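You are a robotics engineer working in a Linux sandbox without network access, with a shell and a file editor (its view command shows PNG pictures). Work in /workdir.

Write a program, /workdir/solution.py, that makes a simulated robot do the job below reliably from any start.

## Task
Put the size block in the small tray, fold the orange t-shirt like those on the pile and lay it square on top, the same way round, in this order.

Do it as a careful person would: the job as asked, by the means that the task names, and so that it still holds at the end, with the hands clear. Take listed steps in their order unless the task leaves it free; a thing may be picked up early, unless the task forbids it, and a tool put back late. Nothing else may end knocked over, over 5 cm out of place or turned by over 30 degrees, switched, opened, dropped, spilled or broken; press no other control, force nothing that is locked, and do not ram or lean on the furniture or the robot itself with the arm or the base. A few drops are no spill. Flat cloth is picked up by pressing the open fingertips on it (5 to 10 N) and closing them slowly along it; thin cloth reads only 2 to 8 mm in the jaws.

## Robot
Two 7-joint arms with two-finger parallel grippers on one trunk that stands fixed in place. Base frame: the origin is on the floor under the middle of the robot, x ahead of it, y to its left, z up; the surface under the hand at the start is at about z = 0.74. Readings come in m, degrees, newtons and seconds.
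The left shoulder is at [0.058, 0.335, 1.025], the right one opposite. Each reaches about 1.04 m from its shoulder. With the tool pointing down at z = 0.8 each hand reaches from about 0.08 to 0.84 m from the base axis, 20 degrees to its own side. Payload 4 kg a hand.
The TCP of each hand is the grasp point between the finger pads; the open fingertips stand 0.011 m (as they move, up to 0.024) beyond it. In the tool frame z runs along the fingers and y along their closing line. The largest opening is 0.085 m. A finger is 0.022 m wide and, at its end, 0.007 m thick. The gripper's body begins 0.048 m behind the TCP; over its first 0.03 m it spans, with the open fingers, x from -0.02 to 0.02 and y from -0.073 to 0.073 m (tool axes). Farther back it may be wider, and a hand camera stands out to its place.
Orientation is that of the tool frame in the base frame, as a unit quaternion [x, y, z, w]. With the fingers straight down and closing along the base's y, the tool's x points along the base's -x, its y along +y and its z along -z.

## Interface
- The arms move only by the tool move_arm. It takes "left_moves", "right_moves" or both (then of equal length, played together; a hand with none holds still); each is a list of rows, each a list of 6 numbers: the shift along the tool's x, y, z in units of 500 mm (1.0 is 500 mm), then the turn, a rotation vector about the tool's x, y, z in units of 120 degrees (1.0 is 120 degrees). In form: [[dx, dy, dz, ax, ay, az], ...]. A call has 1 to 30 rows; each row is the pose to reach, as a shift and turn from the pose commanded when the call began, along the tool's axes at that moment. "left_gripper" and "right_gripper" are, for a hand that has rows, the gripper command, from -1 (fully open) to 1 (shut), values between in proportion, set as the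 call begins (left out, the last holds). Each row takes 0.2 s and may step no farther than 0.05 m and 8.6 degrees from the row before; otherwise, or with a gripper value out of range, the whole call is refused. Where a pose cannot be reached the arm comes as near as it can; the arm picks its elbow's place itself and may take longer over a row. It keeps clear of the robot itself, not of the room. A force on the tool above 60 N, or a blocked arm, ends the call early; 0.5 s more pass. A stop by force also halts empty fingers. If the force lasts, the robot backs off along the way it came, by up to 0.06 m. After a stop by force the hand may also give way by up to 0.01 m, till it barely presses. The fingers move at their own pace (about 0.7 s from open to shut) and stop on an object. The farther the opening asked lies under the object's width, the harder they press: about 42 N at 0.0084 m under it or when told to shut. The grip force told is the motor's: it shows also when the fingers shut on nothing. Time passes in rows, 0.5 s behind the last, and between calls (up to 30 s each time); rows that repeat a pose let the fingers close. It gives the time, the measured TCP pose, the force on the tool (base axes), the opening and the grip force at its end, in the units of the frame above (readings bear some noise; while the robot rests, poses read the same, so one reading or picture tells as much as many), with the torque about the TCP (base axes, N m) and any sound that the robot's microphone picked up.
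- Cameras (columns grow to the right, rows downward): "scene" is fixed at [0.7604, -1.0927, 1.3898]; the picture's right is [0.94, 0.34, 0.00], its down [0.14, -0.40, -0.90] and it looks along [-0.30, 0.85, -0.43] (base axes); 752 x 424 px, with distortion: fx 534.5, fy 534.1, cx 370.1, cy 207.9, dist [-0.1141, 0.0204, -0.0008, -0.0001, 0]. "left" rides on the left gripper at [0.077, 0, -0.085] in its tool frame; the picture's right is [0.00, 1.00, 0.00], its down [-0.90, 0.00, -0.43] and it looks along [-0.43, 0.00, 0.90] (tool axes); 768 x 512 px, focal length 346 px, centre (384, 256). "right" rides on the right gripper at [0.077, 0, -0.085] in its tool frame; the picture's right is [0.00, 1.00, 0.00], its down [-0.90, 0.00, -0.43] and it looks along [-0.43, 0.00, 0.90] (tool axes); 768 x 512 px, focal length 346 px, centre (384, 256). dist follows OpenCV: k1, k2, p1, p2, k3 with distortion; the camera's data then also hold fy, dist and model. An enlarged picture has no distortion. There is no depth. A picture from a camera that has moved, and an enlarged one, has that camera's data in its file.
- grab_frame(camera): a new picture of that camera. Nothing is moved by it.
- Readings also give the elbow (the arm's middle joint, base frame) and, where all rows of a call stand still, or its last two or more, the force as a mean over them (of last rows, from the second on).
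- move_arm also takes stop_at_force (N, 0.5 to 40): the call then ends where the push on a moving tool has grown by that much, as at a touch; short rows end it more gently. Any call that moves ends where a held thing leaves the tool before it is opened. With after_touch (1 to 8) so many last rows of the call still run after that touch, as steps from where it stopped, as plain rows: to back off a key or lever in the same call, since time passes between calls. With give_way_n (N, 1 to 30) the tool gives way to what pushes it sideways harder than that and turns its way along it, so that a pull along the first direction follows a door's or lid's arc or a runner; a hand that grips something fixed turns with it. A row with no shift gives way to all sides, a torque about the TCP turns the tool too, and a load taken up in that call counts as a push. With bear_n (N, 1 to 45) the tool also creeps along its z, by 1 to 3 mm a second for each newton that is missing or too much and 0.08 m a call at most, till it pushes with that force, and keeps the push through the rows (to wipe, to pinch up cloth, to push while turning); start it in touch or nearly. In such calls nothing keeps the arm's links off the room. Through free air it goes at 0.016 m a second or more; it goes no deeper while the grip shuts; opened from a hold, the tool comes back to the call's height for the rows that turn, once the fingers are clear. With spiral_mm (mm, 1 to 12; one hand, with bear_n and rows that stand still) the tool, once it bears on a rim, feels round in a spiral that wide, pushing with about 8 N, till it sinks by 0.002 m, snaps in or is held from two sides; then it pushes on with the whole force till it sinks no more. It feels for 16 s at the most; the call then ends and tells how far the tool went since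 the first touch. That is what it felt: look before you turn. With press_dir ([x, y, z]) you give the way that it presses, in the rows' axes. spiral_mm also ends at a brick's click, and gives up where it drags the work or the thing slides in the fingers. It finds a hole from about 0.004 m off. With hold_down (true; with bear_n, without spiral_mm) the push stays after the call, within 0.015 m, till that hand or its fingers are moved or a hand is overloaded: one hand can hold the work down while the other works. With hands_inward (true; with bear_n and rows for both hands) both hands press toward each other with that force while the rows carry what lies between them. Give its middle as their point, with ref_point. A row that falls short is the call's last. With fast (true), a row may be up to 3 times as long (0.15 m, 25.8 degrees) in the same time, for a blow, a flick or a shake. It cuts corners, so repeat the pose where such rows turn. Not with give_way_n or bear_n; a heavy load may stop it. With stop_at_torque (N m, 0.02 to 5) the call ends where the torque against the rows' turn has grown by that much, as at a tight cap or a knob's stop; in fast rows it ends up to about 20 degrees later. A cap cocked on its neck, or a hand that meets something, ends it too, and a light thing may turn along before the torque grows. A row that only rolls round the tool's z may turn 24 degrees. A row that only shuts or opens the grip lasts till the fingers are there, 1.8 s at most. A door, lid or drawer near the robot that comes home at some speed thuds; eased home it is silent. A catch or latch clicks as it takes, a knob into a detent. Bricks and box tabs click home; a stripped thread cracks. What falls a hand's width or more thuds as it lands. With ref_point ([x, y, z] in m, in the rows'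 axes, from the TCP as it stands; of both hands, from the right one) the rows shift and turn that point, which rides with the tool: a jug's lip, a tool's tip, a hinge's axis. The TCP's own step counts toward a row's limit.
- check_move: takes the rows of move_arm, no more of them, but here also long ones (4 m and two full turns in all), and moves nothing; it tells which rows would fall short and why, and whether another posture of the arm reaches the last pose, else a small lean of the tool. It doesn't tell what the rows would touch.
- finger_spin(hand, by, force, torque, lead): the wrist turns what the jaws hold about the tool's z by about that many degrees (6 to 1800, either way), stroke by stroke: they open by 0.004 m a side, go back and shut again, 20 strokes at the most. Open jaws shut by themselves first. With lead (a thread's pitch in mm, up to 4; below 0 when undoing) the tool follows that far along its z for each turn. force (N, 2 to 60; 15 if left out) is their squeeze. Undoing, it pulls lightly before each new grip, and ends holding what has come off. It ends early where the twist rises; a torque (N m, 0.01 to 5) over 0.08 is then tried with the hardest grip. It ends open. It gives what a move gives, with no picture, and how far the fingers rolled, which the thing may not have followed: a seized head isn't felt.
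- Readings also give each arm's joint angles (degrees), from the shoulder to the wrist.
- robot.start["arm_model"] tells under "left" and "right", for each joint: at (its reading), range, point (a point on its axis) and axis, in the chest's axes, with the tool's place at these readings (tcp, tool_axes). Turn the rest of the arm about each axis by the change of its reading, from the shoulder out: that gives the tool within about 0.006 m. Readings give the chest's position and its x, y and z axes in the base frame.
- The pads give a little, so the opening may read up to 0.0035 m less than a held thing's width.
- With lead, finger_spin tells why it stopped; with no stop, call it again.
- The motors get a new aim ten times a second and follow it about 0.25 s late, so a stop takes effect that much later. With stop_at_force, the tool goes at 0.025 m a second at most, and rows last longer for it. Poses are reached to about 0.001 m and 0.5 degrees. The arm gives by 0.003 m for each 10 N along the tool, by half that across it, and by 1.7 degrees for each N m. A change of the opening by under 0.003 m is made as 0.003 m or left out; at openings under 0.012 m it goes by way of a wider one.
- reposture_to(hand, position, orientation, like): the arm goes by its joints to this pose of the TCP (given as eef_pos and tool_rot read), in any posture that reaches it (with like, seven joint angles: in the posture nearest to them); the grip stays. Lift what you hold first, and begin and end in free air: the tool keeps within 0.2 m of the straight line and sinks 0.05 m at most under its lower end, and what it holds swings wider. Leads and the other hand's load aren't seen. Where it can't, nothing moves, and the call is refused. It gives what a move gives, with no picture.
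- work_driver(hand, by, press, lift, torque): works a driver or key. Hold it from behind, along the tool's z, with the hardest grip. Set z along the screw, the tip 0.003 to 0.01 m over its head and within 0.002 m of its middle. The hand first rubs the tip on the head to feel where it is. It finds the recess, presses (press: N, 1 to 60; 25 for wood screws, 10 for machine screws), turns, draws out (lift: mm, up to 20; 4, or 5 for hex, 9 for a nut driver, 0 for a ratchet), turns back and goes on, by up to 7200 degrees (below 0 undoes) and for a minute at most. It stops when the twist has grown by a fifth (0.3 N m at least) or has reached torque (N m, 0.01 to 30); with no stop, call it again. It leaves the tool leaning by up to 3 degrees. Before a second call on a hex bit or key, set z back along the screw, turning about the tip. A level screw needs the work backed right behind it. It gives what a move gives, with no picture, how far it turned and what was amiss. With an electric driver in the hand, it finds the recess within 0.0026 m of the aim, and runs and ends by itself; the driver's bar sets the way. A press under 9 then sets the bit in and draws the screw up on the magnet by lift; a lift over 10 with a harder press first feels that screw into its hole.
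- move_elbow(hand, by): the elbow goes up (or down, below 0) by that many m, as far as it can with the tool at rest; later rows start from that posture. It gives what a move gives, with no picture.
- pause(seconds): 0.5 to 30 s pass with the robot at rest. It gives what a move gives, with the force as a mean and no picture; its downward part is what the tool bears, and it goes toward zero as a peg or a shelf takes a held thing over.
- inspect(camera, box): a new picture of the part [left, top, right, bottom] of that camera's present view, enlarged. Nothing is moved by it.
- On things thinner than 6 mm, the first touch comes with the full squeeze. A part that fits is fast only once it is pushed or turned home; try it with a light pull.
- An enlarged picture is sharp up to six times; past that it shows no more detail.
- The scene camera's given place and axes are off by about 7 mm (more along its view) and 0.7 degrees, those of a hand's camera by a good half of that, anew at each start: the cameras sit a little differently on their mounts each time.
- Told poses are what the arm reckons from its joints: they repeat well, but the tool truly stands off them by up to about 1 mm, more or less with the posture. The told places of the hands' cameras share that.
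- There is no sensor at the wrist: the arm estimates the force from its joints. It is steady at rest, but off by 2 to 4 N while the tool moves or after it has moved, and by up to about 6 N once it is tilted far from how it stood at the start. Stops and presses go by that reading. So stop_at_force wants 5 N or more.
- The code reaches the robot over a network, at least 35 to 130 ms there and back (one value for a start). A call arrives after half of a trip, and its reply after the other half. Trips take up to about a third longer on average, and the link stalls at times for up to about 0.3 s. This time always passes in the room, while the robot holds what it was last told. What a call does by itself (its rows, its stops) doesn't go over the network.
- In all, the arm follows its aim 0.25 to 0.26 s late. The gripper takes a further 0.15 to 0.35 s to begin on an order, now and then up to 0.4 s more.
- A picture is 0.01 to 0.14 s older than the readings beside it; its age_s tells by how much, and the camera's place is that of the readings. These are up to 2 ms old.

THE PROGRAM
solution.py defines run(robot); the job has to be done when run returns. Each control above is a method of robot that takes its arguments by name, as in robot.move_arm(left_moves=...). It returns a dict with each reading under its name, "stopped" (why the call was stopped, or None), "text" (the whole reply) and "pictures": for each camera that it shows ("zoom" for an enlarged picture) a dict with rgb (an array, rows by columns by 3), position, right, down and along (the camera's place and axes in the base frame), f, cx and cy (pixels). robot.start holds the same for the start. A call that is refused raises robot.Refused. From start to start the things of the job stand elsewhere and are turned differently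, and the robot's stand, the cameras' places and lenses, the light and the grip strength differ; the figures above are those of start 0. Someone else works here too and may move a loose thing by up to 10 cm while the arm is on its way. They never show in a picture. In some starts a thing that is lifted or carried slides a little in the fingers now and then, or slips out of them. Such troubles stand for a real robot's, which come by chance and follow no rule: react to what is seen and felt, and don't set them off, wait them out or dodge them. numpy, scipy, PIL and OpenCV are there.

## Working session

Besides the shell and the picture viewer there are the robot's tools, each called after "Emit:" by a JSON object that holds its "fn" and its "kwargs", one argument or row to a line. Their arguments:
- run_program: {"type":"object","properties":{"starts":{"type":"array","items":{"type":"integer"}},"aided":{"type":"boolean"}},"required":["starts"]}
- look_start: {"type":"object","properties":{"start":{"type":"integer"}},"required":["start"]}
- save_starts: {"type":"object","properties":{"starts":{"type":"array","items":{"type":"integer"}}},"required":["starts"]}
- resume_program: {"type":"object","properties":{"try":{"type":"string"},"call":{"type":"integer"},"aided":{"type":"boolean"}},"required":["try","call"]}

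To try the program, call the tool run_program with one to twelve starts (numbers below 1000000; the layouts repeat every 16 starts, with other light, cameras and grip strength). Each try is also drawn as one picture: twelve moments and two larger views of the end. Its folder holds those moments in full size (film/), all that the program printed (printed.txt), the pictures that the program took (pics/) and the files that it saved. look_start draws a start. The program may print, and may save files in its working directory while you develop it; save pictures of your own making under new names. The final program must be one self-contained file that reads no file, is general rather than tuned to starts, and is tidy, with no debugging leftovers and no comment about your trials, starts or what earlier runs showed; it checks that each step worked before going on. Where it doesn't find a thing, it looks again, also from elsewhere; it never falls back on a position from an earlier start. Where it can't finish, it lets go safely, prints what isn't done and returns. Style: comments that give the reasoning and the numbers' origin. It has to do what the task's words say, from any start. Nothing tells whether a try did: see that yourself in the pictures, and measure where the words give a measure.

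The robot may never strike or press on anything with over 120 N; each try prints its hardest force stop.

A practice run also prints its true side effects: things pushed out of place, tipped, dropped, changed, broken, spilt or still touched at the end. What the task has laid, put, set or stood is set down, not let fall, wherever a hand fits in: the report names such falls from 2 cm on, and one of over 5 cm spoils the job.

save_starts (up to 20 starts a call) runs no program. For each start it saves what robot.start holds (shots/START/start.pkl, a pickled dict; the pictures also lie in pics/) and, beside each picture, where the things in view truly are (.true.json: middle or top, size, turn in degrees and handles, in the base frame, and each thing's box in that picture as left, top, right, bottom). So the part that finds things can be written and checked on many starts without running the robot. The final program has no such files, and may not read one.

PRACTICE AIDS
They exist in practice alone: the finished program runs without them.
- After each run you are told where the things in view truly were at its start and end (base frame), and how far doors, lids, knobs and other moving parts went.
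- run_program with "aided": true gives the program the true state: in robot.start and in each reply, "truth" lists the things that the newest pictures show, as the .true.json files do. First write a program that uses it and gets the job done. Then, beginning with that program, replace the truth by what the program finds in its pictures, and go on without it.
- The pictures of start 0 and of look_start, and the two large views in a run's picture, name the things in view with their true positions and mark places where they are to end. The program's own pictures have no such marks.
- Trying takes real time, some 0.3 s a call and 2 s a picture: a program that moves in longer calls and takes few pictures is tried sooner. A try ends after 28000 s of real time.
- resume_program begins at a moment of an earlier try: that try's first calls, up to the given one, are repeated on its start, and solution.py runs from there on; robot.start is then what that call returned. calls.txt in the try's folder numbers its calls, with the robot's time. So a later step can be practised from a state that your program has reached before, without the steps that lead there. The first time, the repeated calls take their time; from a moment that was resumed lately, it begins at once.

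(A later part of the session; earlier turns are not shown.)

```bash
cd /workdir && cat parts/00_trace* parts/10_motion* parts/20_sight*
```

```text
import time as _time, sys as _sys
_T0=_time.time(); _LOG=[]
def log(*a):
    if not _LOG: _LOG.append(open('log.txt','w'))
    print(*a,file=_LOG[0],flush=True)
def swivel(s,h):
    R=Rotation.from_quat(s[h+'_tool_rot']).as_matrix(); w=unit(np.array(s[h+'_eef_pos'])-WRIST*R[:,2]-SHOULDER[h]); e=np.array(s[h+'_elbow'])-SHOULDER[h]
    up=unit(UP-w[2]*w); return SIDE[h]*np.degrees(np.arctan2(e@np.cross(up,w),e@up))
def trace(A,tag):
    s=A.state
    extra=[l[l.find('(row'):] if '(row' in l else l for l in s['text'].split('\n') if 'short' in l or 'sound' in l or 'heard' in l]
    log('   %5.1f w%4.0f %s'%(s['clock'],_time.time()-_T0,tag),s['stopped'] or '',*['|%s %.3f %.3f %.3f F%s w%.1f q%s s%.0f'%(h[0],*s[h+'_eef_pos'],s[h+'_force'][2],1000*s[h+'_width'],','.join('%.0f'%q for q in s[h+'_joint angles']),swivel(s,h)) for h in ('left','right')],*extra)
def truth(A,name='orange t-shirt'):
    for t in A.state.get('truth',[]):
        if t['name']==name: return t
import itertools

import cv2
import numpy as np
from scipy import ndimage, optimize
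from scipy.spatial.transform import Rotation

HANDS = ('left', 'right')
SIDE = {'left': 1.0, 'right': -1.0}
OTHER = {'left': 'right', 'right': 'left'}
UP = np.array([0.0, 0.0, 1.0])
TABLE = 0.74
OPEN = 0.085
SHOULDER = {h: np.array([0.058, 0.335 * SIDE[h], 1.025]) for h in HANDS}
UPPER_ARM, FOREARM, WRIST = 0.421, 0.3145, 0.3095
REACH = (0.262, 0.71)
CAMERA = np.array([0.077, 0.0, -0.085])
POSTURE = [-24, 26, -96, 75, 46, 97, -61]
HEADS = (-150, 100)


class Trouble(Exception):
    """A step that cannot be done."""


def unit(v):
    return np.asarray(v, float) / max(np.linalg.norm(v), 1e-9)


def way(angle):
    return np.array([np.cos(np.radians(angle)), np.sin(np.radians(angle))])


def bearing(v):
    return float(np.degrees(np.arctan2(v[1], v[0])))


def wrap(angle, period=360.0):
    return (angle + period / 2) % period - period / 2


def across(v):
    return np.array([-v[1], v[0]])


def at(xy, height):
    return np.array([xy[0], xy[1], TABLE + height])


def frame(head=0.0, lean=0.0):
    return Rotation.from_euler('ZY', [head, -lean], degrees=True).as_matrix() @ np.diag([1.0, -1.0, -1.0])


def strain(hand, p, R):
    """Above 0 where the wrist would be too far from the shoulder, too near to it, or bent too sharply."""
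    arm = p - WRIST * R[:, 2] - SHOULDER[hand]
    span = np.linalg.norm(arm)
    along = arm / span
    lift = unit(UP - along[2] * along)
    sag = np.arccos(np.clip((span ** 2 + FOREARM ** 2 - UPPER_ARM ** 2) / (2 * span * FOREARM), -1, 1))
    forearm = along * np.cos(sag) - lift * np.sin(sag)
    bend = np.arccos(np.clip(forearm @ R[:, 2], -1, 1))
    return max(span - REACH[1], REACH[0] - span, 0.3 * (bend - np.radians(100)))


def eased(hand, p, R):
    """R, tipped away from the shoulder or toward it as far as the arm needs to get to p."""
    if strain(hand, p, R) <= 0:
        return R
    ray = unit(p - SHOULDER[hand])
    turn = unit(np.cross(R[:, 2], ray))
    cramped = np.linalg.norm(p - WRIST * R[:, 2] - SHOULDER[hand]) < REACH[0]
    turn *= -0.7 if cramped else np.arccos(np.clip(R[:, 2] @ ray, -1, 1))
    low, high = 0.0, 0.9
    for _ in range(9):
        mid = (low + high) / 2
        low, high = (mid, high) if strain(hand, p, Rotation.from_rotvec(turn * mid).as_matrix() @ R) > 0 else (low, mid)
    return Rotation.from_rotvec(turn * high).as_matrix() @ R


def apart(A, B):
    return np.degrees(np.arccos(np.clip((np.sum(A * B) - 1) / 2, -1, 1)))


def between(a, b, share):
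    turn = Rotation.from_matrix(a[1].T @ b[1]).as_rotvec()
    return a[0] + share * (b[0] - a[0]), a[1] @ Rotation.from_rotvec(share * turn).as_matrix()


def rolled(R, axis, angle):
    return Rotation.from_rotvec(np.radians(angle) * np.r_[axis, 0.0]).as_matrix() @ R


class Arms:
    def __init__(self, robot):
        self.robot = robot
        self.state = dict(robot.start)

    def pos(self, hand):
        return np.array(self.state[hand + '_eef_pos'], float)

    def rot(self, hand):
        return Rotation.from_quat(self.state[hand + '_tool_rot']).as_matrix()

    def width(self, hand):
        return self.state[hand + '_width']

    def holds(self, hand):
        return self.width(hand) > 0.0007 and self.state[hand + '_gripper_force'] > 5

    def swing_out(self, hand):
        """Keeps the elbow swung outward by 30 to 80 degrees about the line from shoulder to wrist.

        Left to itself it wanders inward; the upper arm then circles the vertical and winds joint 1 to its end.
        """
        along = unit(self.pos(hand) - WRIST * self.rot(hand)[:, 2] - SHOULDER[hand])
        top = unit(UP - along[2] * along)
        elbow = self.state[hand + '_elbow'] - SHOULDER[hand]
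        up, out = elbow @ top, SIDE[hand] * elbow @ np.cross(top, along)
        swing = np.degrees(np.arctan2(out, up))
        if (swing < 3 or self.state[hand + '_joint angles'][1] < 0) and self.pos(hand)[2] > TABLE + 0.3 and not self.holds(hand):
            self.repose(hand, self.pos(hand), self.rot(hand))
        elif swing > 0 and not 30 < swing < 80 and self.pos(hand)[2] > TABLE + 0.09:
            by = (np.hypot(up, out) * np.cos(np.radians(50)) - up) * top[2]
            self.state.update(self.robot.move_elbow(hand=hand, by=float(np.sign(by) * max(abs(by), 0.02))))
            trace(self, 'elbow %.3f' % by)

    def play(self, rows, jaws=None, **options):
        for hand, poses in rows.items():
            p0, R0 = self.pos(hand), self.rot(hand)
            options[hand + '_moves'] = [
                np.r_[R0.T @ (p - p0) / 0.5, Rotation.from_matrix(R0.T @ R).as_rotvec(degrees=True) / 120].tolist()
                for p, R in poses]
            if jaws and hand in jaws:
                options[hand + '_gripper'] = float(np.clip(1 - 2 * jaws[hand] / 0.085, -1, 1))
        self.state.update(self.robot.move_arm(**options))
        trace(self, 'move %d rows' % len(poses))
        return not self.state['stopped'] and 'short by' not in self.state['text']

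    def move(self, paths, speed=0.5, jaws=None, rest=0, soft=False, **options):
        """paths: {hand: [(p, R), ...]}"""
        for hand in paths:
            if not self.holds(hand):
                self.swing_out(hand)
        now = {h: (self.pos(h), self.rot(h)) for h in paths}
        fine = {h: [now[h]] for h in paths}
        for i in range(len(next(iter(paths.values())))):
            goal = {h: (now[h][0] if paths[h][i][0] is None else np.asarray(paths[h][i][0], float),
                        now[h][1] if paths[h][i][1] is None else paths[h][i][1]) for h in paths}
            n = 1 + int(max(max(np.linalg.norm(goal[h][0] - now[h][0]) / 0.006, apart(goal[h][1], now[h][1]) / 1.5) for h in paths))
            share = np.arange(1, n + 1)[:, None] / n
            for h in paths:
                turn = Rotation.from_matrix(now[h][1].T @ goal[h][1]).as_rotvec()
                fine[h] += [(p, eased(h, p, R)) for p, R in zip(now[h][0] + share * (goal[h][0] - now[h][0]),
                                                                now[h][1] @ Rotation.from_rotvec(share * turn).as_matrix())]
            now = goal
        fast = speed > 0.22
        step, swing = 0.2 * speed, 20.0 if fast else 6.5
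        cost = np.cumsum(np.max([[0.0] + [max(np.linalg.norm(b[0] - a[0]) / step, apart(a[1], b[1]) / swing)
                                          for a, b in zip(f, f[1:])] for f in fine.values()], axis=0))
        n = max(1, int(np.ceil(cost[-1] * (1.5 if soft else 1))))
        share = np.arange(1, n + 1) / n
        if soft:
            share = share - 0.5 * np.sin(2 * np.pi * share) / (2 * np.pi)
        picks = np.interp(np.r_[share, np.ones(rest)] * cost[-1], cost + 1e-9 * np.arange(len(cost)), np.arange(len(cost)))
        rows = {h: [between(f[int(k)], f[min(int(k) + 1, len(f) - 1)], k % 1) for k in picks] for h, f in fine.items()}
        if fast:
            options['fast'] = True
        for first in range(0, len(picks), 30):
            if not self.play({h: rows[h][first:first + 30] for h in paths}, jaws, **options):
                return False
        return True

    def hold(self, hands, rows=1, jaws=None, **options):
        for hand in hands:
            options[hand + '_moves'] = [[0.0] * 6] * rows
            if jaws is not None:
                options[hand + '_gripper'] = float(np.clip(1 - 2 * jaws / 0.085, -1, 1))
        self.state.update(self.robot.move_arm(**options))
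        trace(self, 'hold %s' % jaws)

    def rise(self, hands, height=0.16):
        """Lifts those of the hands that are low straight up, over everything on the table."""
        low = [h for h in hands if self.pos(h)[2] < TABLE + height - 0.03]
        if low:
            self.move({h: [(at(self.pos(h), height), None)] for h in low})

    def repose(self, hand, p, R):
        like = POSTURE[:6] + [POSTURE[6] - SIDE[hand] * wrap(bearing(R[:, 1]) + 90)]
        try:
            self.state.update(self.robot.reposture_to(hand=hand, position=p.tolist(), like=like,
                                                      orientation=Rotation.from_matrix(R).as_quat().tolist()))
        except self.robot.Refused as refusal:
            log('refused', refusal)
        trace(self, 'repose')



# ---------------------------------------------------------------- sight

# Pictures are laid onto a map of the table with 2 mm cells, about a pixel from the survey height.
# It covers all that the arms can reach.
CELL = 0.002
MAP_CORNER = np.array([1.12, 0.8])
GRID = MAP_CORNER - CELL * np.moveaxis(np.indices((520, 900)), 0, -1)


def cells(xy):
    """(column, row) in the map."""
    return ((MAP_CORNER - np.asarray(xy, float)) / CELL)[..., ::-1]


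def sample(layer, xy):
    return ndimage.map_coordinates(layer, np.moveaxis(cells(xy), -1, 0)[::-1], order=1, mode='nearest')


def filled(polygon):
    corners = np.round(cells(polygon) * 8).astype(np.int32)
    return cv2.fillPoly(np.zeros(GRID.shape[:2], np.uint8), [corners], 1, shift=3) > 0


def hull(points):
    return cv2.convexHull(np.asarray(points, np.float32))[:, 0].astype(float)


def outside(mask):
    """Distance to the mask's outline, below 0 inside."""
    out, within = (cv2.distanceTransform(m.astype(np.uint8), cv2.DIST_L2, 5).clip(0, 999) for m in (~mask, mask))
    return (out - within - 0.5 * np.sign(out - within)) * CELL


def grown(mask, by):
    return outside(mask) < by


def area(mask):
    return np.count_nonzero(mask) * CELL ** 2


def largest(mask, least):
    """The largest patch of the mask, its holes filled; None if it covers under `least` m^2."""
    labels, count = ndimage.label(mask)
    if count:
        patch = labels == 1 + np.bincount(labels.ravel())[1:].argmax()
        if area(patch) >= least:
            return ndimage.binary_fill_holes(patch)
    return None


def outline(mask):
    found = cv2.findContours(mask.astype(np.uint8), cv2.RETR_EXTERNAL, cv2.CHAIN_APPROX_NONE)[0]
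    return MAP_CORNER - CELL * max(found, key=len)[:, 0, ::-1]


class Box:
    """A rectangle seen from above; half holds its half sizes along and across its bearing."""

    def __init__(self, centre, angle, half=(0, 0)):
        self.centre, self.angle, self.half = np.array(centre, float), float(angle), np.array(half, float)
        self.axes = np.array([way(angle), way(angle + 90)])

    @classmethod
    def fit(cls, mask):
        """The rectangle that most of the outline lies on, with its bearing along the longer side."""
        points = outline(mask)
        centre, size, angle = cv2.minAreaRect(points.astype(np.float32))
        best = optimize.least_squares(lambda q: cls(q[:2], q[2] * 500, q[3:]).distance(points),
                                      [*centre, angle / 500, size[0] / 2, size[1] / 2], loss='cauchy', f_scale=0.003).x
        box = cls(best[:2], best[2] * 500, best[3:] + CELL / 2)
        return box if box.half[0] >= box.half[1] else box.facing(box.angle + 90)

    def facing(self, angle):
        """The same rectangle, with that one of its four bearings which is nearest to the angle."""
        quarters = round(wrap(angle - self.angle) / 90)
        return Box(self.centre, wrap(self.angle + 90 * quarters), self.half[::-1] if quarters % 2 else self.half)

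    def point(self, along, aside=0.0):
        return self.place([along, aside])

    def place(self, local):
        return self.centre + np.asarray(local) @ self.axes

    def local(self, xy):
        return (np.asarray(xy) - self.centre) @ self.axes.T

    def corners(self, margin=0.0):
        return self.centre + np.array([[1, 1], [1, -1], [-1, -1], [-1, 1]]) * (self.half + margin) @ self.axes

    def distance(self, xy):
        return (np.abs(self.local(xy)) - self.half).max(-1)


class View:
    """One picture of a hand's camera, split into layers that are above 0 where their colour shows."""

    def __init__(self, picture, jaws, grey=None, mount=np.zeros(6)):
        """mount: how the camera is shifted and turned from its told place, in its own axes."""
        told = np.array([picture['right'], picture['down'], picture['along']], float)
        self.eye = picture['position'] + mount[:3] @ told
        self.axes = Rotation.from_rotvec(mount[3:]).as_matrix().T @ told
        lens = np.array([[picture['f'], 0, picture['cx']], [0, picture['f'], picture['cy']], [0, 0, 1]], float)
        self.projection = lens @ self.axes
        rgb = cv2.GaussianBlur(np.asarray(picture['rgb'])[..., :3].astype(np.float32), (0, 0), 0.7) + 1
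        rows, columns = np.indices(rgb.shape[:2])
        down, aside = (rows - picture['cy']) / picture['f'], np.abs(columns - picture['cx']) / picture['f']
        # The fingers fill the lower part of the picture; wide open, they leave a gap in the middle.
        clear = (down < 0.12) | (aside < 0.27) & (down < 0.55) if jaws > 0.08 else down < 0.07
        # The table is grey, so its colour tells the camera's cast.
        if grey is None:
            pale = (down < 0.07) & (aside < 0.5) & (rgb.min(-1) > 0.65 * rgb.max(-1))
            grey = np.median(rgb[pale], axis=0) if pale.any() else np.full(3, 128, np.float32)
        self.grey = grey
        r, g, b = np.moveaxis(rgb / grey, -1, 0)
        warm, red = (r - b) / (r + b), (r - g) / (r + g)
        # The cloth reads warm 0.48 and red 0.28, the table 0, floor and wall warm 0.1 and more.
        # Each threshold lies half way, where the edge between two colours is.
        orange = np.minimum(red / 0.15, warm / 0.24) - 1
        # The print's green is 1.15 times the red of the cloth around it, the table's only 0.75 times.
        cloth = (orange > 0).astype(np.float32)
        around = (cv2.blur(r * cloth, (31, 31)) + 0.01) / (cv2.blur(cloth, (31, 31)) + 0.001)
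        self.layers = {
            'clear': clear - 0.5,
            'orange': orange,
            'yellow': np.minimum(warm - 0.14, g - b - 0.58 * (r - b)),
            'blue': -warm - 0.14,
            'white': g - 0.93 * around,
            'bare': np.minimum(0.055 - np.abs(cv2.blur(warm, (3, 3))), g - 0.35)}

    def plan(self, layer, height):
        """Where on the map the layer shows, if it lies that high above the table."""
        ground = np.column_stack([[0, -CELL, 0], [-CELL, 0, 0], at(MAP_CORNER, height) - self.eye])
        return cv2.warpPerspective(self.layers[layer].astype(np.float32), self.projection @ ground, GRID.shape[1::-1],
                                   flags=cv2.INTER_LINEAR | cv2.WARP_INVERSE_MAP, borderValue=-1) > 0

    def shadow(self, points, top, height):
        """The part of the map at that height which an upright prism hides from this camera."""
        spread = (self.eye[2] - TABLE - height) / (self.eye[2] - TABLE - top)
        return filled(hull(np.vstack([points, self.eye[:2] + spread * (points - self.eye[:2])])))


def merged(views, layer, height, hidden=None):
    """What the views show of a layer. Two cameras disagree by some mm; their outlines are averaged."""
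    seen = [v.plan('clear', height) for v in views]
    if hidden is not None:
        seen = [s & ~v.shadow(*hidden, height) for s, v in zip(seen, views)]
    masks = [v.plan(layer, height) & s for s, v in zip(seen, views)]
    anywhere = np.any(masks, axis=0)
    return sum(outside(np.where(s, m, anywhere)) for s, m in zip(seen, masks)) < 0


def mount_error(sightings):
    """The shift and turn of a camera on its mount that make its rays to one mark meet; None if they don't.

    sightings: (view, the point on its ray where the mark seemed to be). Rays are trusted to 0.7 mm;
    the mount is off by about 3 mm and 0.3 degrees about each axis.
    """
    def misses(q):
        turn = Rotation.from_rotvec(q[3:6]).as_matrix()
        return np.concatenate([np.cross(v.axes @ (q[6:] - v.eye) - q[:3], turn @ v.axes @ unit(seen - v.eye))
                               for v, seen in sightings])

    start = np.r_[np.zeros(6), np.mean([seen for _, seen in sightings], axis=0)]
    best = optimize.least_squares(lambda q: np.r_[misses(q) / 0.0007, q[:3] / 0.003, q[3:6] / 0.005], start,
                                  loss='soft_l1', f_scale=2, x_scale=0.001).x
    log('mount', best[:3] * 1000, np.degrees(best[3:6]), best[6:], 1000 * np.linalg.norm(misses(best).reshape(-1, 3), axis=1))
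    return best[:6] if np.abs(misses(best)).max() < 0.004 else None


def table_top(views):
    """The table, whose edges run along the base's axes: scanned outward from under the hands."""
    seen = np.sum([v.plan('clear', 0) for v in views], axis=0)
    top = np.sum([v.plan('clear', 0) & (v.plan('bare', 0) | v.plan('orange', 0) | v.plan('blue', 0)) for v in views], axis=0)
    middle = np.mean([v.eye[:2] for v in views], axis=0) + [0.08, -0.1]
    column, row = cells(middle).astype(int)

    def run(share, start):
        off = np.flatnonzero(np.r_[True, share < 0.6, True]) - 1
        return off[off < start].max() + 0.5, off[off > start].min() - 0.5

    columns = slice(column - 175, column + 175)
    ends = run(top[:, columns].sum(1) / seen[:, columns].sum(1).clip(1), row)
    rows = slice(int(ends[0]), int(ends[1]))
    far, near = MAP_CORNER[0] - CELL * np.array(ends)
    left, right = MAP_CORNER[1] - CELL * np.array(run(top[rows].sum(0) / seen[rows].sum(0).clip(1), column))
    return Box([(far + near) / 2, (left + right) / 2], 0, [(far - near) / 2, (left - right) / 2])
```

```bash
cd /workdir && cat parts/30_hands* parts/40_bench*
```

```text
# ---------------------------------------------------------------- handling cloth

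TIPS = 0.024  # The fingertips stand this far beyond the TCP when the jaws are half open or less.
JAWS = 0.04


def stances(hand, xy, heads, least=20, turn=0.0):
    """Those heads from which the hand gets to xy and can go on to turn so far, each with the lean that it needs.

    The lean of 20 degrees brings the camera in over the fingers, away from the wall and the other hand.
    """
    for head in wrap(np.asarray(heads, float)):
        if all(HEADS[0] <= a * SIDE[hand] <= HEADS[1] for a in (head, head + turn)):
            for lean in [*range(least, 65, 5), *range(least - 5, -1, -5)]:
                if strain(hand, at(xy, TIPS), frame(head, lean)) <= 0:
                    yield head, lean
                    break


def stance(hand, xy, edge, turn=0.0):
    """(head, lean) for a pinch at xy whose jaws close as squarely as they can across an edge of that bearing."""
    found = list(stances(hand, xy, edge + np.arange(0, 360, 7.5), turn=turn))
    if not found:
        raise Trouble('a place on the table is out of reach')
    return min(found, key=lambda s: abs(wrap(s[0] - edge, 180)) + 0.7 * abs(s[1] - 20) + 0.05 * abs(s[0] + 60 * SIDE[hand]))


def pinch(arms, grips, jaws=JAWS, thick=0.004, ground=0.0):
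    """Presses the open fingertips on the cloth with 7 N and shuts them along it. grips: {hand: (xy, R)}"""
    arms.move({h: [(at(xy, ground + 0.11), R)] for h, (xy, R) in grips.items()}, jaws=dict.fromkeys(grips, jaws))
    if not arms.move({h: [(at(xy, ground + thick + TIPS + 0.003), R)] for h, (xy, R) in grips.items()}, speed=0.2):
        raise Trouble('the hands did not get to the cloth')
    press = unit(sum(R.T @ -UP for _, R in grips.values())).tolist()
    arms.hold(grips, rows=5, bear_n=7, press_dir=press)
    arms.hold(grips, jaws=0.0, bear_n=7, press_dir=press)
    check_hold(arms, grips)


def check_hold(arms, hands):
    """Cloth reads 2 mm or more in the jaws, and empty jaws next to nothing."""
    if any(arms.width(h) < 0.001 for h in hands):
        raise Trouble('the fingers are empty')


def carry(arms, paths, **options):
    """Moves hands that hold something; a call ends by itself where it slips out."""
    if not arms.move(paths, **options):
        raise Trouble('a move was cut short (%s)' % (arms.state['stopped'] or 'out of reach'))
    check_hold(arms, paths)


def release(arms, hands, jaws=0.025):
    """Opens just enough to let go, so that the fingers don't spread the cloth, and draws them out upward."""
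    arms.hold(hands, jaws=jaws)
    arms.move({h: [(arms.pos(h) + 0.07 * UP, None)] for h in hands}, speed=0.2)


# ---------------------------------------------------------------- the table and the hard things on it

RIM = 0.016  # Height of the tray.
BLOCK = 0.018  # Thickness of the block.
LANE = 0.30  # Half the shirt's span over the sleeves, and 3 cm to spare.


def camera_pose(xy, height, head=0.0, lean=22.0):
    """The TCP's pose that puts the hand's camera above xy."""
    R = frame(head, lean)
    return at(xy, height) - R @ CAMERA, R


class Bench:
    """Looks at the table, and handles the block and the tray."""

    def __init__(self, robot):
        self.arms = Arms(robot)
        self.grey, self.mount = {}, dict.fromkeys(HANDS, np.zeros(6))
        self.table = self.pile = self.pile_top = self.pile_print = self.tray_home = None

    @property
    def near(self):
        return self.table.centre[0] - self.table.half[0]

    @property
    def lane(self):
        """y of the line along which the shirt is worked: as near to the pile as the sleeves allow."""
        return self.pile.corners()[:, 1].max() + LANE

    def view(self, hand):
        self.arms.state.update(self.arms.robot.grab_frame(camera=hand))
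        view = View(self.arms.state['pictures'][hand], self.arms.width(hand), self.grey.get(hand), self.mount[hand])
        self.grey[hand] = view.grey
        return view

    def survey(self, y, ahead=0.2, height=0.58, lean=22.0):
        """Both cameras look down from either side of y, so far ahead of the table's near edge."""
        poses = {h: camera_pose([self.near + ahead, y + 0.14 * SIDE[h]], height, 0, lean) for h in HANDS}
        self.arms.rise(HANDS)
        # Turning a hand on its way up would draw the elbow inward.
        if any(self.arms.pos(h)[2] < TABLE + 0.3 and apart(self.arms.rot(h), poses[h][1]) > 45 for h in HANDS):
            self.arms.move({h: [(poses[h][0] + [0, 0.04 * SIDE[h], -0.1], None)] for h in HANDS})
        self.arms.move({h: [poses[h]] for h in HANDS}, jaws=dict.fromkeys(HANDS, OPEN), rest=1)
        return [self.view(h) for h in HANDS]

    def stand_by(self, hand):
        """The pose in which a hand leaves the table to the other."""
        return np.array([0.38, 0.58 * SIDE[hand], 1.2]), frame(0, 10)

    def let_go(self):
        """Sets whatever the hands hold down on the free middle of the table, and lifts them clear."""
        arms = self.arms
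        held = [h for h in HANDS if arms.holds(h)]
        if held:
            middle = np.mean([arms.pos(h)[:2] for h in held], axis=0)
            shift = np.array([self.near + 0.2, self.lane if self.pile_print is not None else self.table.centre[1]]) - middle
            # What is still on the table is let go where it is.
            if max(arms.pos(h)[2] for h in held) > TABLE + 0.06:
                arms.move({h: [(at(arms.pos(h)[:2] + shift, z), None) for z in (max(arms.pos(h)[2] - TABLE, 0.15), 0.1)] for h in held}, speed=0.2)
                arms.move({h: [(at(arms.pos(h), 0.024), None)] for h in held}, speed=0.05, stop_at_force=6)
            arms.hold(held, jaws=min(OPEN, max(arms.width(h) for h in held) + 0.02))
        arms.rise(HANDS)

    def sweep(self, first):
        """Surveys from more and more places, for as long as the caller goes on looking."""
        for aside, ahead in ((first, 0.2), (-first, 0.2), (first, 0.1), (0.0, 0.3), (1.5 * first, 0.3), (-first, 0.1)):
            yield self.survey(self.table.centre[1] + aside, ahead)

    def get_ready(self):
        """Brings both arms into a posture from which the wrists can turn both ways, and measures the table."""
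        arms = self.arms
        poses = {h: camera_pose([0.45, 0.17 * SIDE[h]], 0.62, 0, 20) for h in HANDS}
        arms.move({h: [(np.array([0.42, 0.28 * SIDE[h], 1.2]), None)] for h in HANDS})
        for hand in HANDS:
            arms.repose(hand, *poses[hand])
        views = []
        for lean in (18, 40):
            arms.move({h: [camera_pose([0.45, 0.17 * SIDE[h]], 0.62, 0, lean)] for h in HANDS},
                      jaws=dict.fromkeys(HANDS, OPEN), rest=1)
            views += [self.view(h) for h in HANDS]
        self.table = table_top(views)
        log('table', self.table.centre - self.table.half, self.table.centre + self.table.half)
        if self.table.half.min() < 0.25:
            raise Trouble('the table was not made out')

    def tray_in(self, views):
        blue = largest(merged(views, 'blue', RIM) & self.above_table(0), 0.002)
        tray = blue is not None and Box.fit(filled(hull(GRID[blue])))
        whole = tray and np.any([v.plan('clear', RIM) for v in views], axis=0)[filled(tray.corners(0.005))].all()
        return tray if whole and 0.035 < tray.half.min() and tray.half.max() < 0.07 else None

    def above_table(self, height):
        """The part of the map where something that high is seen against the table, not the floor or the wall."""
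        return filled(self.table.corners(-0.004 - 0.9 * height))

    def block_in(self, views, height):
        yellow = largest(merged(views, 'yellow', height) & self.above_table(height), 0.0006)
        block = yellow is not None and Box.fit(filled(hull(GRID[yellow])))
        return block if block and block.half.max() < 0.04 else None

    def find_tray(self):
        for views in self.sweep(0.25):
            tray = self.tray_in(views)
            if tray:
                return tray
        raise Trouble('the tray was not found')

    def find_block(self):
        """The block's top and its height: the one at which both cameras see yellow in the same place."""
        heights = np.arange(0.01, 0.14, 0.005)
        for views in self.sweep(0.25 if self.pile else -0.2):
            shared = [area(views[0].plan('yellow', h) & views[1].plan('yellow', h) & self.above_table(h)) for h in heights]
            height = heights[np.argmax(shared)]
            block = max(shared) > 0.0005 and self.block_in(views, height)
            if block:
                return block, height
        raise Trouble('the block was not found')

    def close_look(self, hand, xy, height, head, find):
        """Looks at a thing from 0.24 m above, and follows it until it lies where the last look put it."""
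        def look(distance):
            # The thing is kept 20 degrees above the picture's middle, away from the fingers.
            poses = [camera_pose(xy - distance * np.tan(np.radians(lean - 5)) * way(head), height + distance, head, lean)
                     for lean in (15, 5, 25, 35, 45)]
            self.arms.move({hand: [min(poses, key=lambda pose: max(strain(hand, *pose), 0))]}, speed=0.22 if self.arms.holds(hand) else 0.5, rest=1)
            return find([self.view(hand)])

        for _ in range(4):
            box = look(0.24)
            log('  close look', xy, box and (box.centre, box.angle, box.half))
            if box and np.linalg.norm(box.centre - xy) < 0.02:
                return box
            box = box or look(0.45)
            if not box:
                break
            xy = box.centre
        raise Trouble('a thing is no longer where it was seen')

    def pick_block(self, block, height, lean):
        """Takes the block by two sides with the right hand. Returns the height of what it lay on."""
        arms, hand = self.arms, 'right'
        radial = block.facing(bearing(block.centre - SHOULDER[hand][:2])).angle
        head = next((a for a in (radial, radial + 90, radial - 90) if HEADS[0] <= -a <= HEADS[1]
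                     and strain(hand, at(block.centre, height), frame(a, lean)) <= 0), radial)
        arms.move({'left': [self.stand_by('left')], hand: [camera_pose(block.centre, height + 0.3, head, lean)]},
                  jaws={hand: OPEN})
        block = self.close_look(hand, block.centre, height, head, lambda v: self.block_in(v, height)).facing(head)
        # The leaning fingertips reach ahead of the TCP; they are to close on the block's middle.
        xy, R = block.point(-0.014 * np.sin(np.radians(lean))), frame(block.angle, lean)
        span = 2 * block.half[1]
        arms.move({hand: [(at(xy, height + 0.04), R)]}, speed=0.2, jaws={hand: span + 0.025})
        arms.move({hand: [(at(xy, max(height - 0.03, 0.012)), R)]}, speed=0.05, stop_at_force=5)
        felt = arms.pos(hand)[2] - TABLE
        arms.move({hand: [(at(xy, felt + 0.007), R)]}, speed=0.05)
        arms.hold([hand], jaws=0.0)
        carry(arms, {hand: [(at(xy, max(felt, 0.09) + 0.06), R)]}, speed=0.15)
        if arms.width(hand) < 0.012:
            raise Trouble('the block is not in the fingers')
        return felt - 0.019

    def set_block(self, tray, lean):
        """Sets the block down in the tray, lengthwise where the arm's reach allows it."""
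        arms, hand = self.arms, 'right'
        held = arms.width(hand)

        def best_head(tray):
            radial = bearing(tray.centre - SHOULDER[hand][:2])
            heads = [a for a in radial + np.arange(-50, 50, 2.5) if strain(hand, at(tray.centre, 0.025), frame(a, lean)) <= 0]
            return min(heads or [radial], key=lambda a: abs(wrap(a - tray.angle, 90)) + 0.1 * abs(wrap(a - tray.angle - 90, 180)))

        # The way over passes 4 cm above the heap.
        head = best_head(tray)
        carry(arms, {hand: [(at(tray.centre - 0.11 * way(head), 0.15), frame(head, lean))]}, speed=0.22, soft=True)
        tray = self.close_look(hand, tray.centre, 0.04, head, self.tray_in)
        head = best_head(tray)
        xy, R = tray.centre - 0.014 * np.sin(np.radians(lean)) * way(head), frame(head, lean)
        carry(arms, {hand: [(at(xy, 0.13), R), (at(xy, 0.05), R)]}, speed=0.2)
        arms.move({hand: [(at(xy, 0.012), R)]}, speed=0.05, stop_at_force=5)
        release(arms, [hand], held + 0.011)
        return tray

    def block_to_tray(self):
        for _ in range(5):
            try:
                tray = self.find_tray()
                block, height = self.find_block()
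                log('tray', tray.centre, tray.angle, tray.half, 'block', block.centre, block.angle, block.half, height)
                if height < 0.045 and tray.distance(block.corners()).max() < 0.005:
                    return block
                # The block stays level, so it is picked with the lean that the far tray will need.
                radial = bearing(tray.centre - SHOULDER['right'][:2])
                lean = min([s[1] + 5 for s in stances('right', tray.centre, [radial], least=20)] + [55])
                ground = self.pick_block(block, height, lean)
                if self.pile is None:
                    self.pile, self.pile_top = block, ground
                self.set_block(tray, lean)
            except Trouble as trouble:
                log('trouble', trouble)
                self.let_go()
        raise Trouble('the block is not in the tray')

    def measure_pile(self):
        """The top shirt's rectangle, with its bearing toward the collar.

        From right above, the lower shirts hide behind the top one. The print lies toward the folded end.
        """
        arms, centre, middle = self.arms, self.pile.centre, self.pile_top - 0.012
        for ahead, height in ((-0.05, 0.5), (-0.05, 0.5), (-0.1, 0.55), (-0.03, 0.48)):
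            arms.rise(HANDS)
            pose = camera_pose(centre + [ahead, 0], height, 0, 16)
            arms.move({'right': [pose], 'left': [camera_pose([0.45, max(centre[1] + 0.35, 0)], 0.58)]},
                      jaws=dict.fromkeys(HANDS, OPEN), rest=1)
            view = self.view('right')
            orange = view.plan('orange', middle) & view.plan('clear', middle)
            whole = ndimage.binary_fill_holes(orange)
            # Shrinking by 4 cm parts the pile from cloth that touches it.
            core = largest(grown(whole, -0.04) & (np.linalg.norm(GRID - centre, axis=-1) < 0.15), 0.01)
            if core is None:
                continue
            pile = Box.fit(whole & grown(core, 0.052))
            marks = GRID[view.plan('white', self.pile_top) & (pile.distance(GRID) < -0.02)]
            moved, centre = np.linalg.norm(pile.centre - centre), pile.centre
            log('pile', pile.centre, pile.angle, pile.half, len(marks), marks.mean(0) if len(marks) else 0, self.pile_top)
            if moved < 0.04 and len(marks) > 50:
                # The rounded edges stand out by some mm beyond the rectangle that most of the outline lies on.
                self.pile = Box(pile.centre, pile.angle, pile.half + 0.004).facing(bearing(pile.centre - marks.mean(0)))
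                self.pile_print = marks.mean(0)
                return
        raise Trouble('the pile was not made out')

    def calibrate(self, block):
        """Finds how the cameras sit on their mounts: the left looks at the block from several sides, the right at the print."""
        marks = {'left': (block.centre, BLOCK + 0.004, 'yellow'), 'right': (self.pile_print, self.pile_top, 'white')}
        sightings = {h: [] for h in HANDS}
        for head, height, offset in ((0, 0.22, (-0.04, 0)), (85, 0.22, (0, -0.04)), (85, 0.46, (-0.18, -0.1)), (0, 0.46, (-0.2, -0.17)),
                                     (0, 0.46, (-0.12, 0.17)), (-85, 0.46, (-0.18, 0.1)), (-85, 0.22, (0, 0.04))):
            self.arms.move({h: [camera_pose(np.maximum(xy + offset, [min(xy[0] - 0.04, 0.36), -1]), z + height, head, 20)]
                            for h, (xy, z, _) in marks.items()}, rest=2)
            for hand, (xy, z, layer) in marks.items():
                view = self.view(hand)
                spots = view.plan(layer, z) & (np.linalg.norm(GRID - xy, axis=-1) < 0.075)
                if area(spots) > 0.0008:
                    spots = filled(hull(GRID[spots]))
                    if view.plan('clear', z)[grown(spots, 0.004)].all():
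                        sightings[hand].append((view, at(GRID[spots].mean(0), z)))
        for hand in HANDS:
            error = mount_error(sightings[hand]) if len(sightings[hand]) >= 4 else None
            if error is not None:
                self.mount[hand] = error

    def slide_tray(self, tray, goal):
        """The left hand takes the tray by a wall, beside the block, and slides it to the goal (a Box)."""
        arms, hand = self.arms, 'left'
        arms.rise(HANDS)
        head = bearing(tray.centre - SHOULDER[hand][:2]) / 2
        arms.move({hand: [camera_pose(tray.centre, 0.4, head, 15)], 'right': [self.stand_by('right')]}, jaws={hand: OPEN})
        tray = self.close_look(hand, tray.centre, RIM, head, self.tray_in)
        block = self.block_in([self.view(hand)], BLOCK + 0.004)
        if not block or tray.distance(block.centre) > 0:
            raise Trouble('the block is not in the tray')
        turn, options = wrap(goal.angle - tray.angle, 180), []
        for quarter in range(4):
            here = tray.facing(tray.angle + 90 * quarter)
            there = Box(goal.centre, here.angle + turn, here.half)
            for side, along in itertools.product((-1, 1), (-1, -0.5, 0, 0.5, 1)):
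                # The finger is 22 mm wide and stays 12 mm from the corner; the wall is 3 mm thick.
                spot = along * (here.half[0] - 0.028), side * (here.half[1] - 0.002)
                finger = [here.point(spot[0] + a, spot[1] - side * 0.016) for a in (-0.012, 0, 0.012)]
                leans = [s[1] for box in (here, there) for s in stances(hand, box.point(*spot), [box.angle], least=10)]
                if len(leans) == 2:
                    room = min(block.distance(finger).min(), 0.012)
                    options.append((room - 0.0002 * max(leans) - 0.001 * abs(along), here, there, spot, max(leans)))
        if not options:
            raise Trouble('the tray is out of reach')
        _, here, there, spot, lean = max(options, key=lambda o: o[0])
        log('  tray grip', _, here.angle, spot, lean, turn)
        spot = spot[0] - TIPS * np.sin(np.radians(lean)) * 0.7, spot[1]
        R, grip = frame(here.angle, lean), TIPS + 0.008
        arms.move({hand: [(at(here.point(*spot), 0.11), R), (at(here.point(*spot), grip + 0.022), R)]}, speed=0.2, jaws={hand: 0.018})
        arms.move({hand: [(at(here.point(*spot), grip), R)]}, speed=0.05, stop_at_force=5)
        if arms.pos(hand)[2] - TABLE < grip + 0.005:
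            arms.hold([hand], jaws=0.0)
            if arms.width(hand) > 0.0007:
                arms.move({hand: [(at(there.point(*spot), grip + 0.001), frame(there.angle, lean))]}, speed=0.12, soft=True)
        release(arms, [hand], 0.016)

    def bring_tray(self, goal):
        for _ in range(4):
            tray = self.find_tray()
            log('tray', tray.centre, tray.angle, 'goal', goal.centre, goal.angle)
            if np.linalg.norm(tray.centre - goal.centre) < 0.018 and abs(wrap(tray.angle - goal.angle, 180)) < 12:
                return
            self.slide_tray(tray, goal)
        raise Trouble('the tray could not be slid')

    def make_room(self):
        """Slides the tray out of the place where the shirt will be spread, by as little as will do."""
        tray = self.find_tray()
        square = Box(tray.centre, 90 * round(tray.angle / 90), tray.half)
        x, y = GRID[..., 0] - self.near, GRID[..., 1] - self.lane
        free = outside((y < 0.21) | (y < LANE - 0.01) & (x < 0.33))
        spots = GRID[::5, ::5].reshape(-1, 2)
        corners = spots[:, None] + square.corners() - tray.centre
        # It stays 1.5 cm inside the table's edges, and leaves the hand 6 cm to the wall.
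        fits = (self.table.distance(corners).max(1) < -0.015) & (corners[..., 0].max(1) < self.near + 2 * self.table.half[0] - 0.06)
        room = np.minimum(sample(free, corners).min(1), 0.025)
        best = np.argmax(np.where(fits, room - 0.04 * np.linalg.norm(spots - tray.centre, axis=1), -9))
        log('lane', self.lane, 'room now', sample(free, tray.corners()).min(), 'then', room[best], spots[best])
        if sample(free, tray.corners()).min() < min(0.005, room[best] - 0.01):
            self.tray_home = self.tray_home or tray
            self.bring_tray(Box(spots[best], square.angle, tray.half))

    def restore_tray(self, edge=-1.0):
        """Slides the tray back; where it would touch cloth that reaches to y = edge, up to 2.5 cm short of its place."""
        if self.tray_home:
            home = self.tray_home
            short = np.clip(edge + 0.008 - home.corners()[:, 1].min(), 0, 0.025)
            self.bring_tray(Box(home.centre + [0, short], home.angle, home.half))
            self.tray_home = None
```

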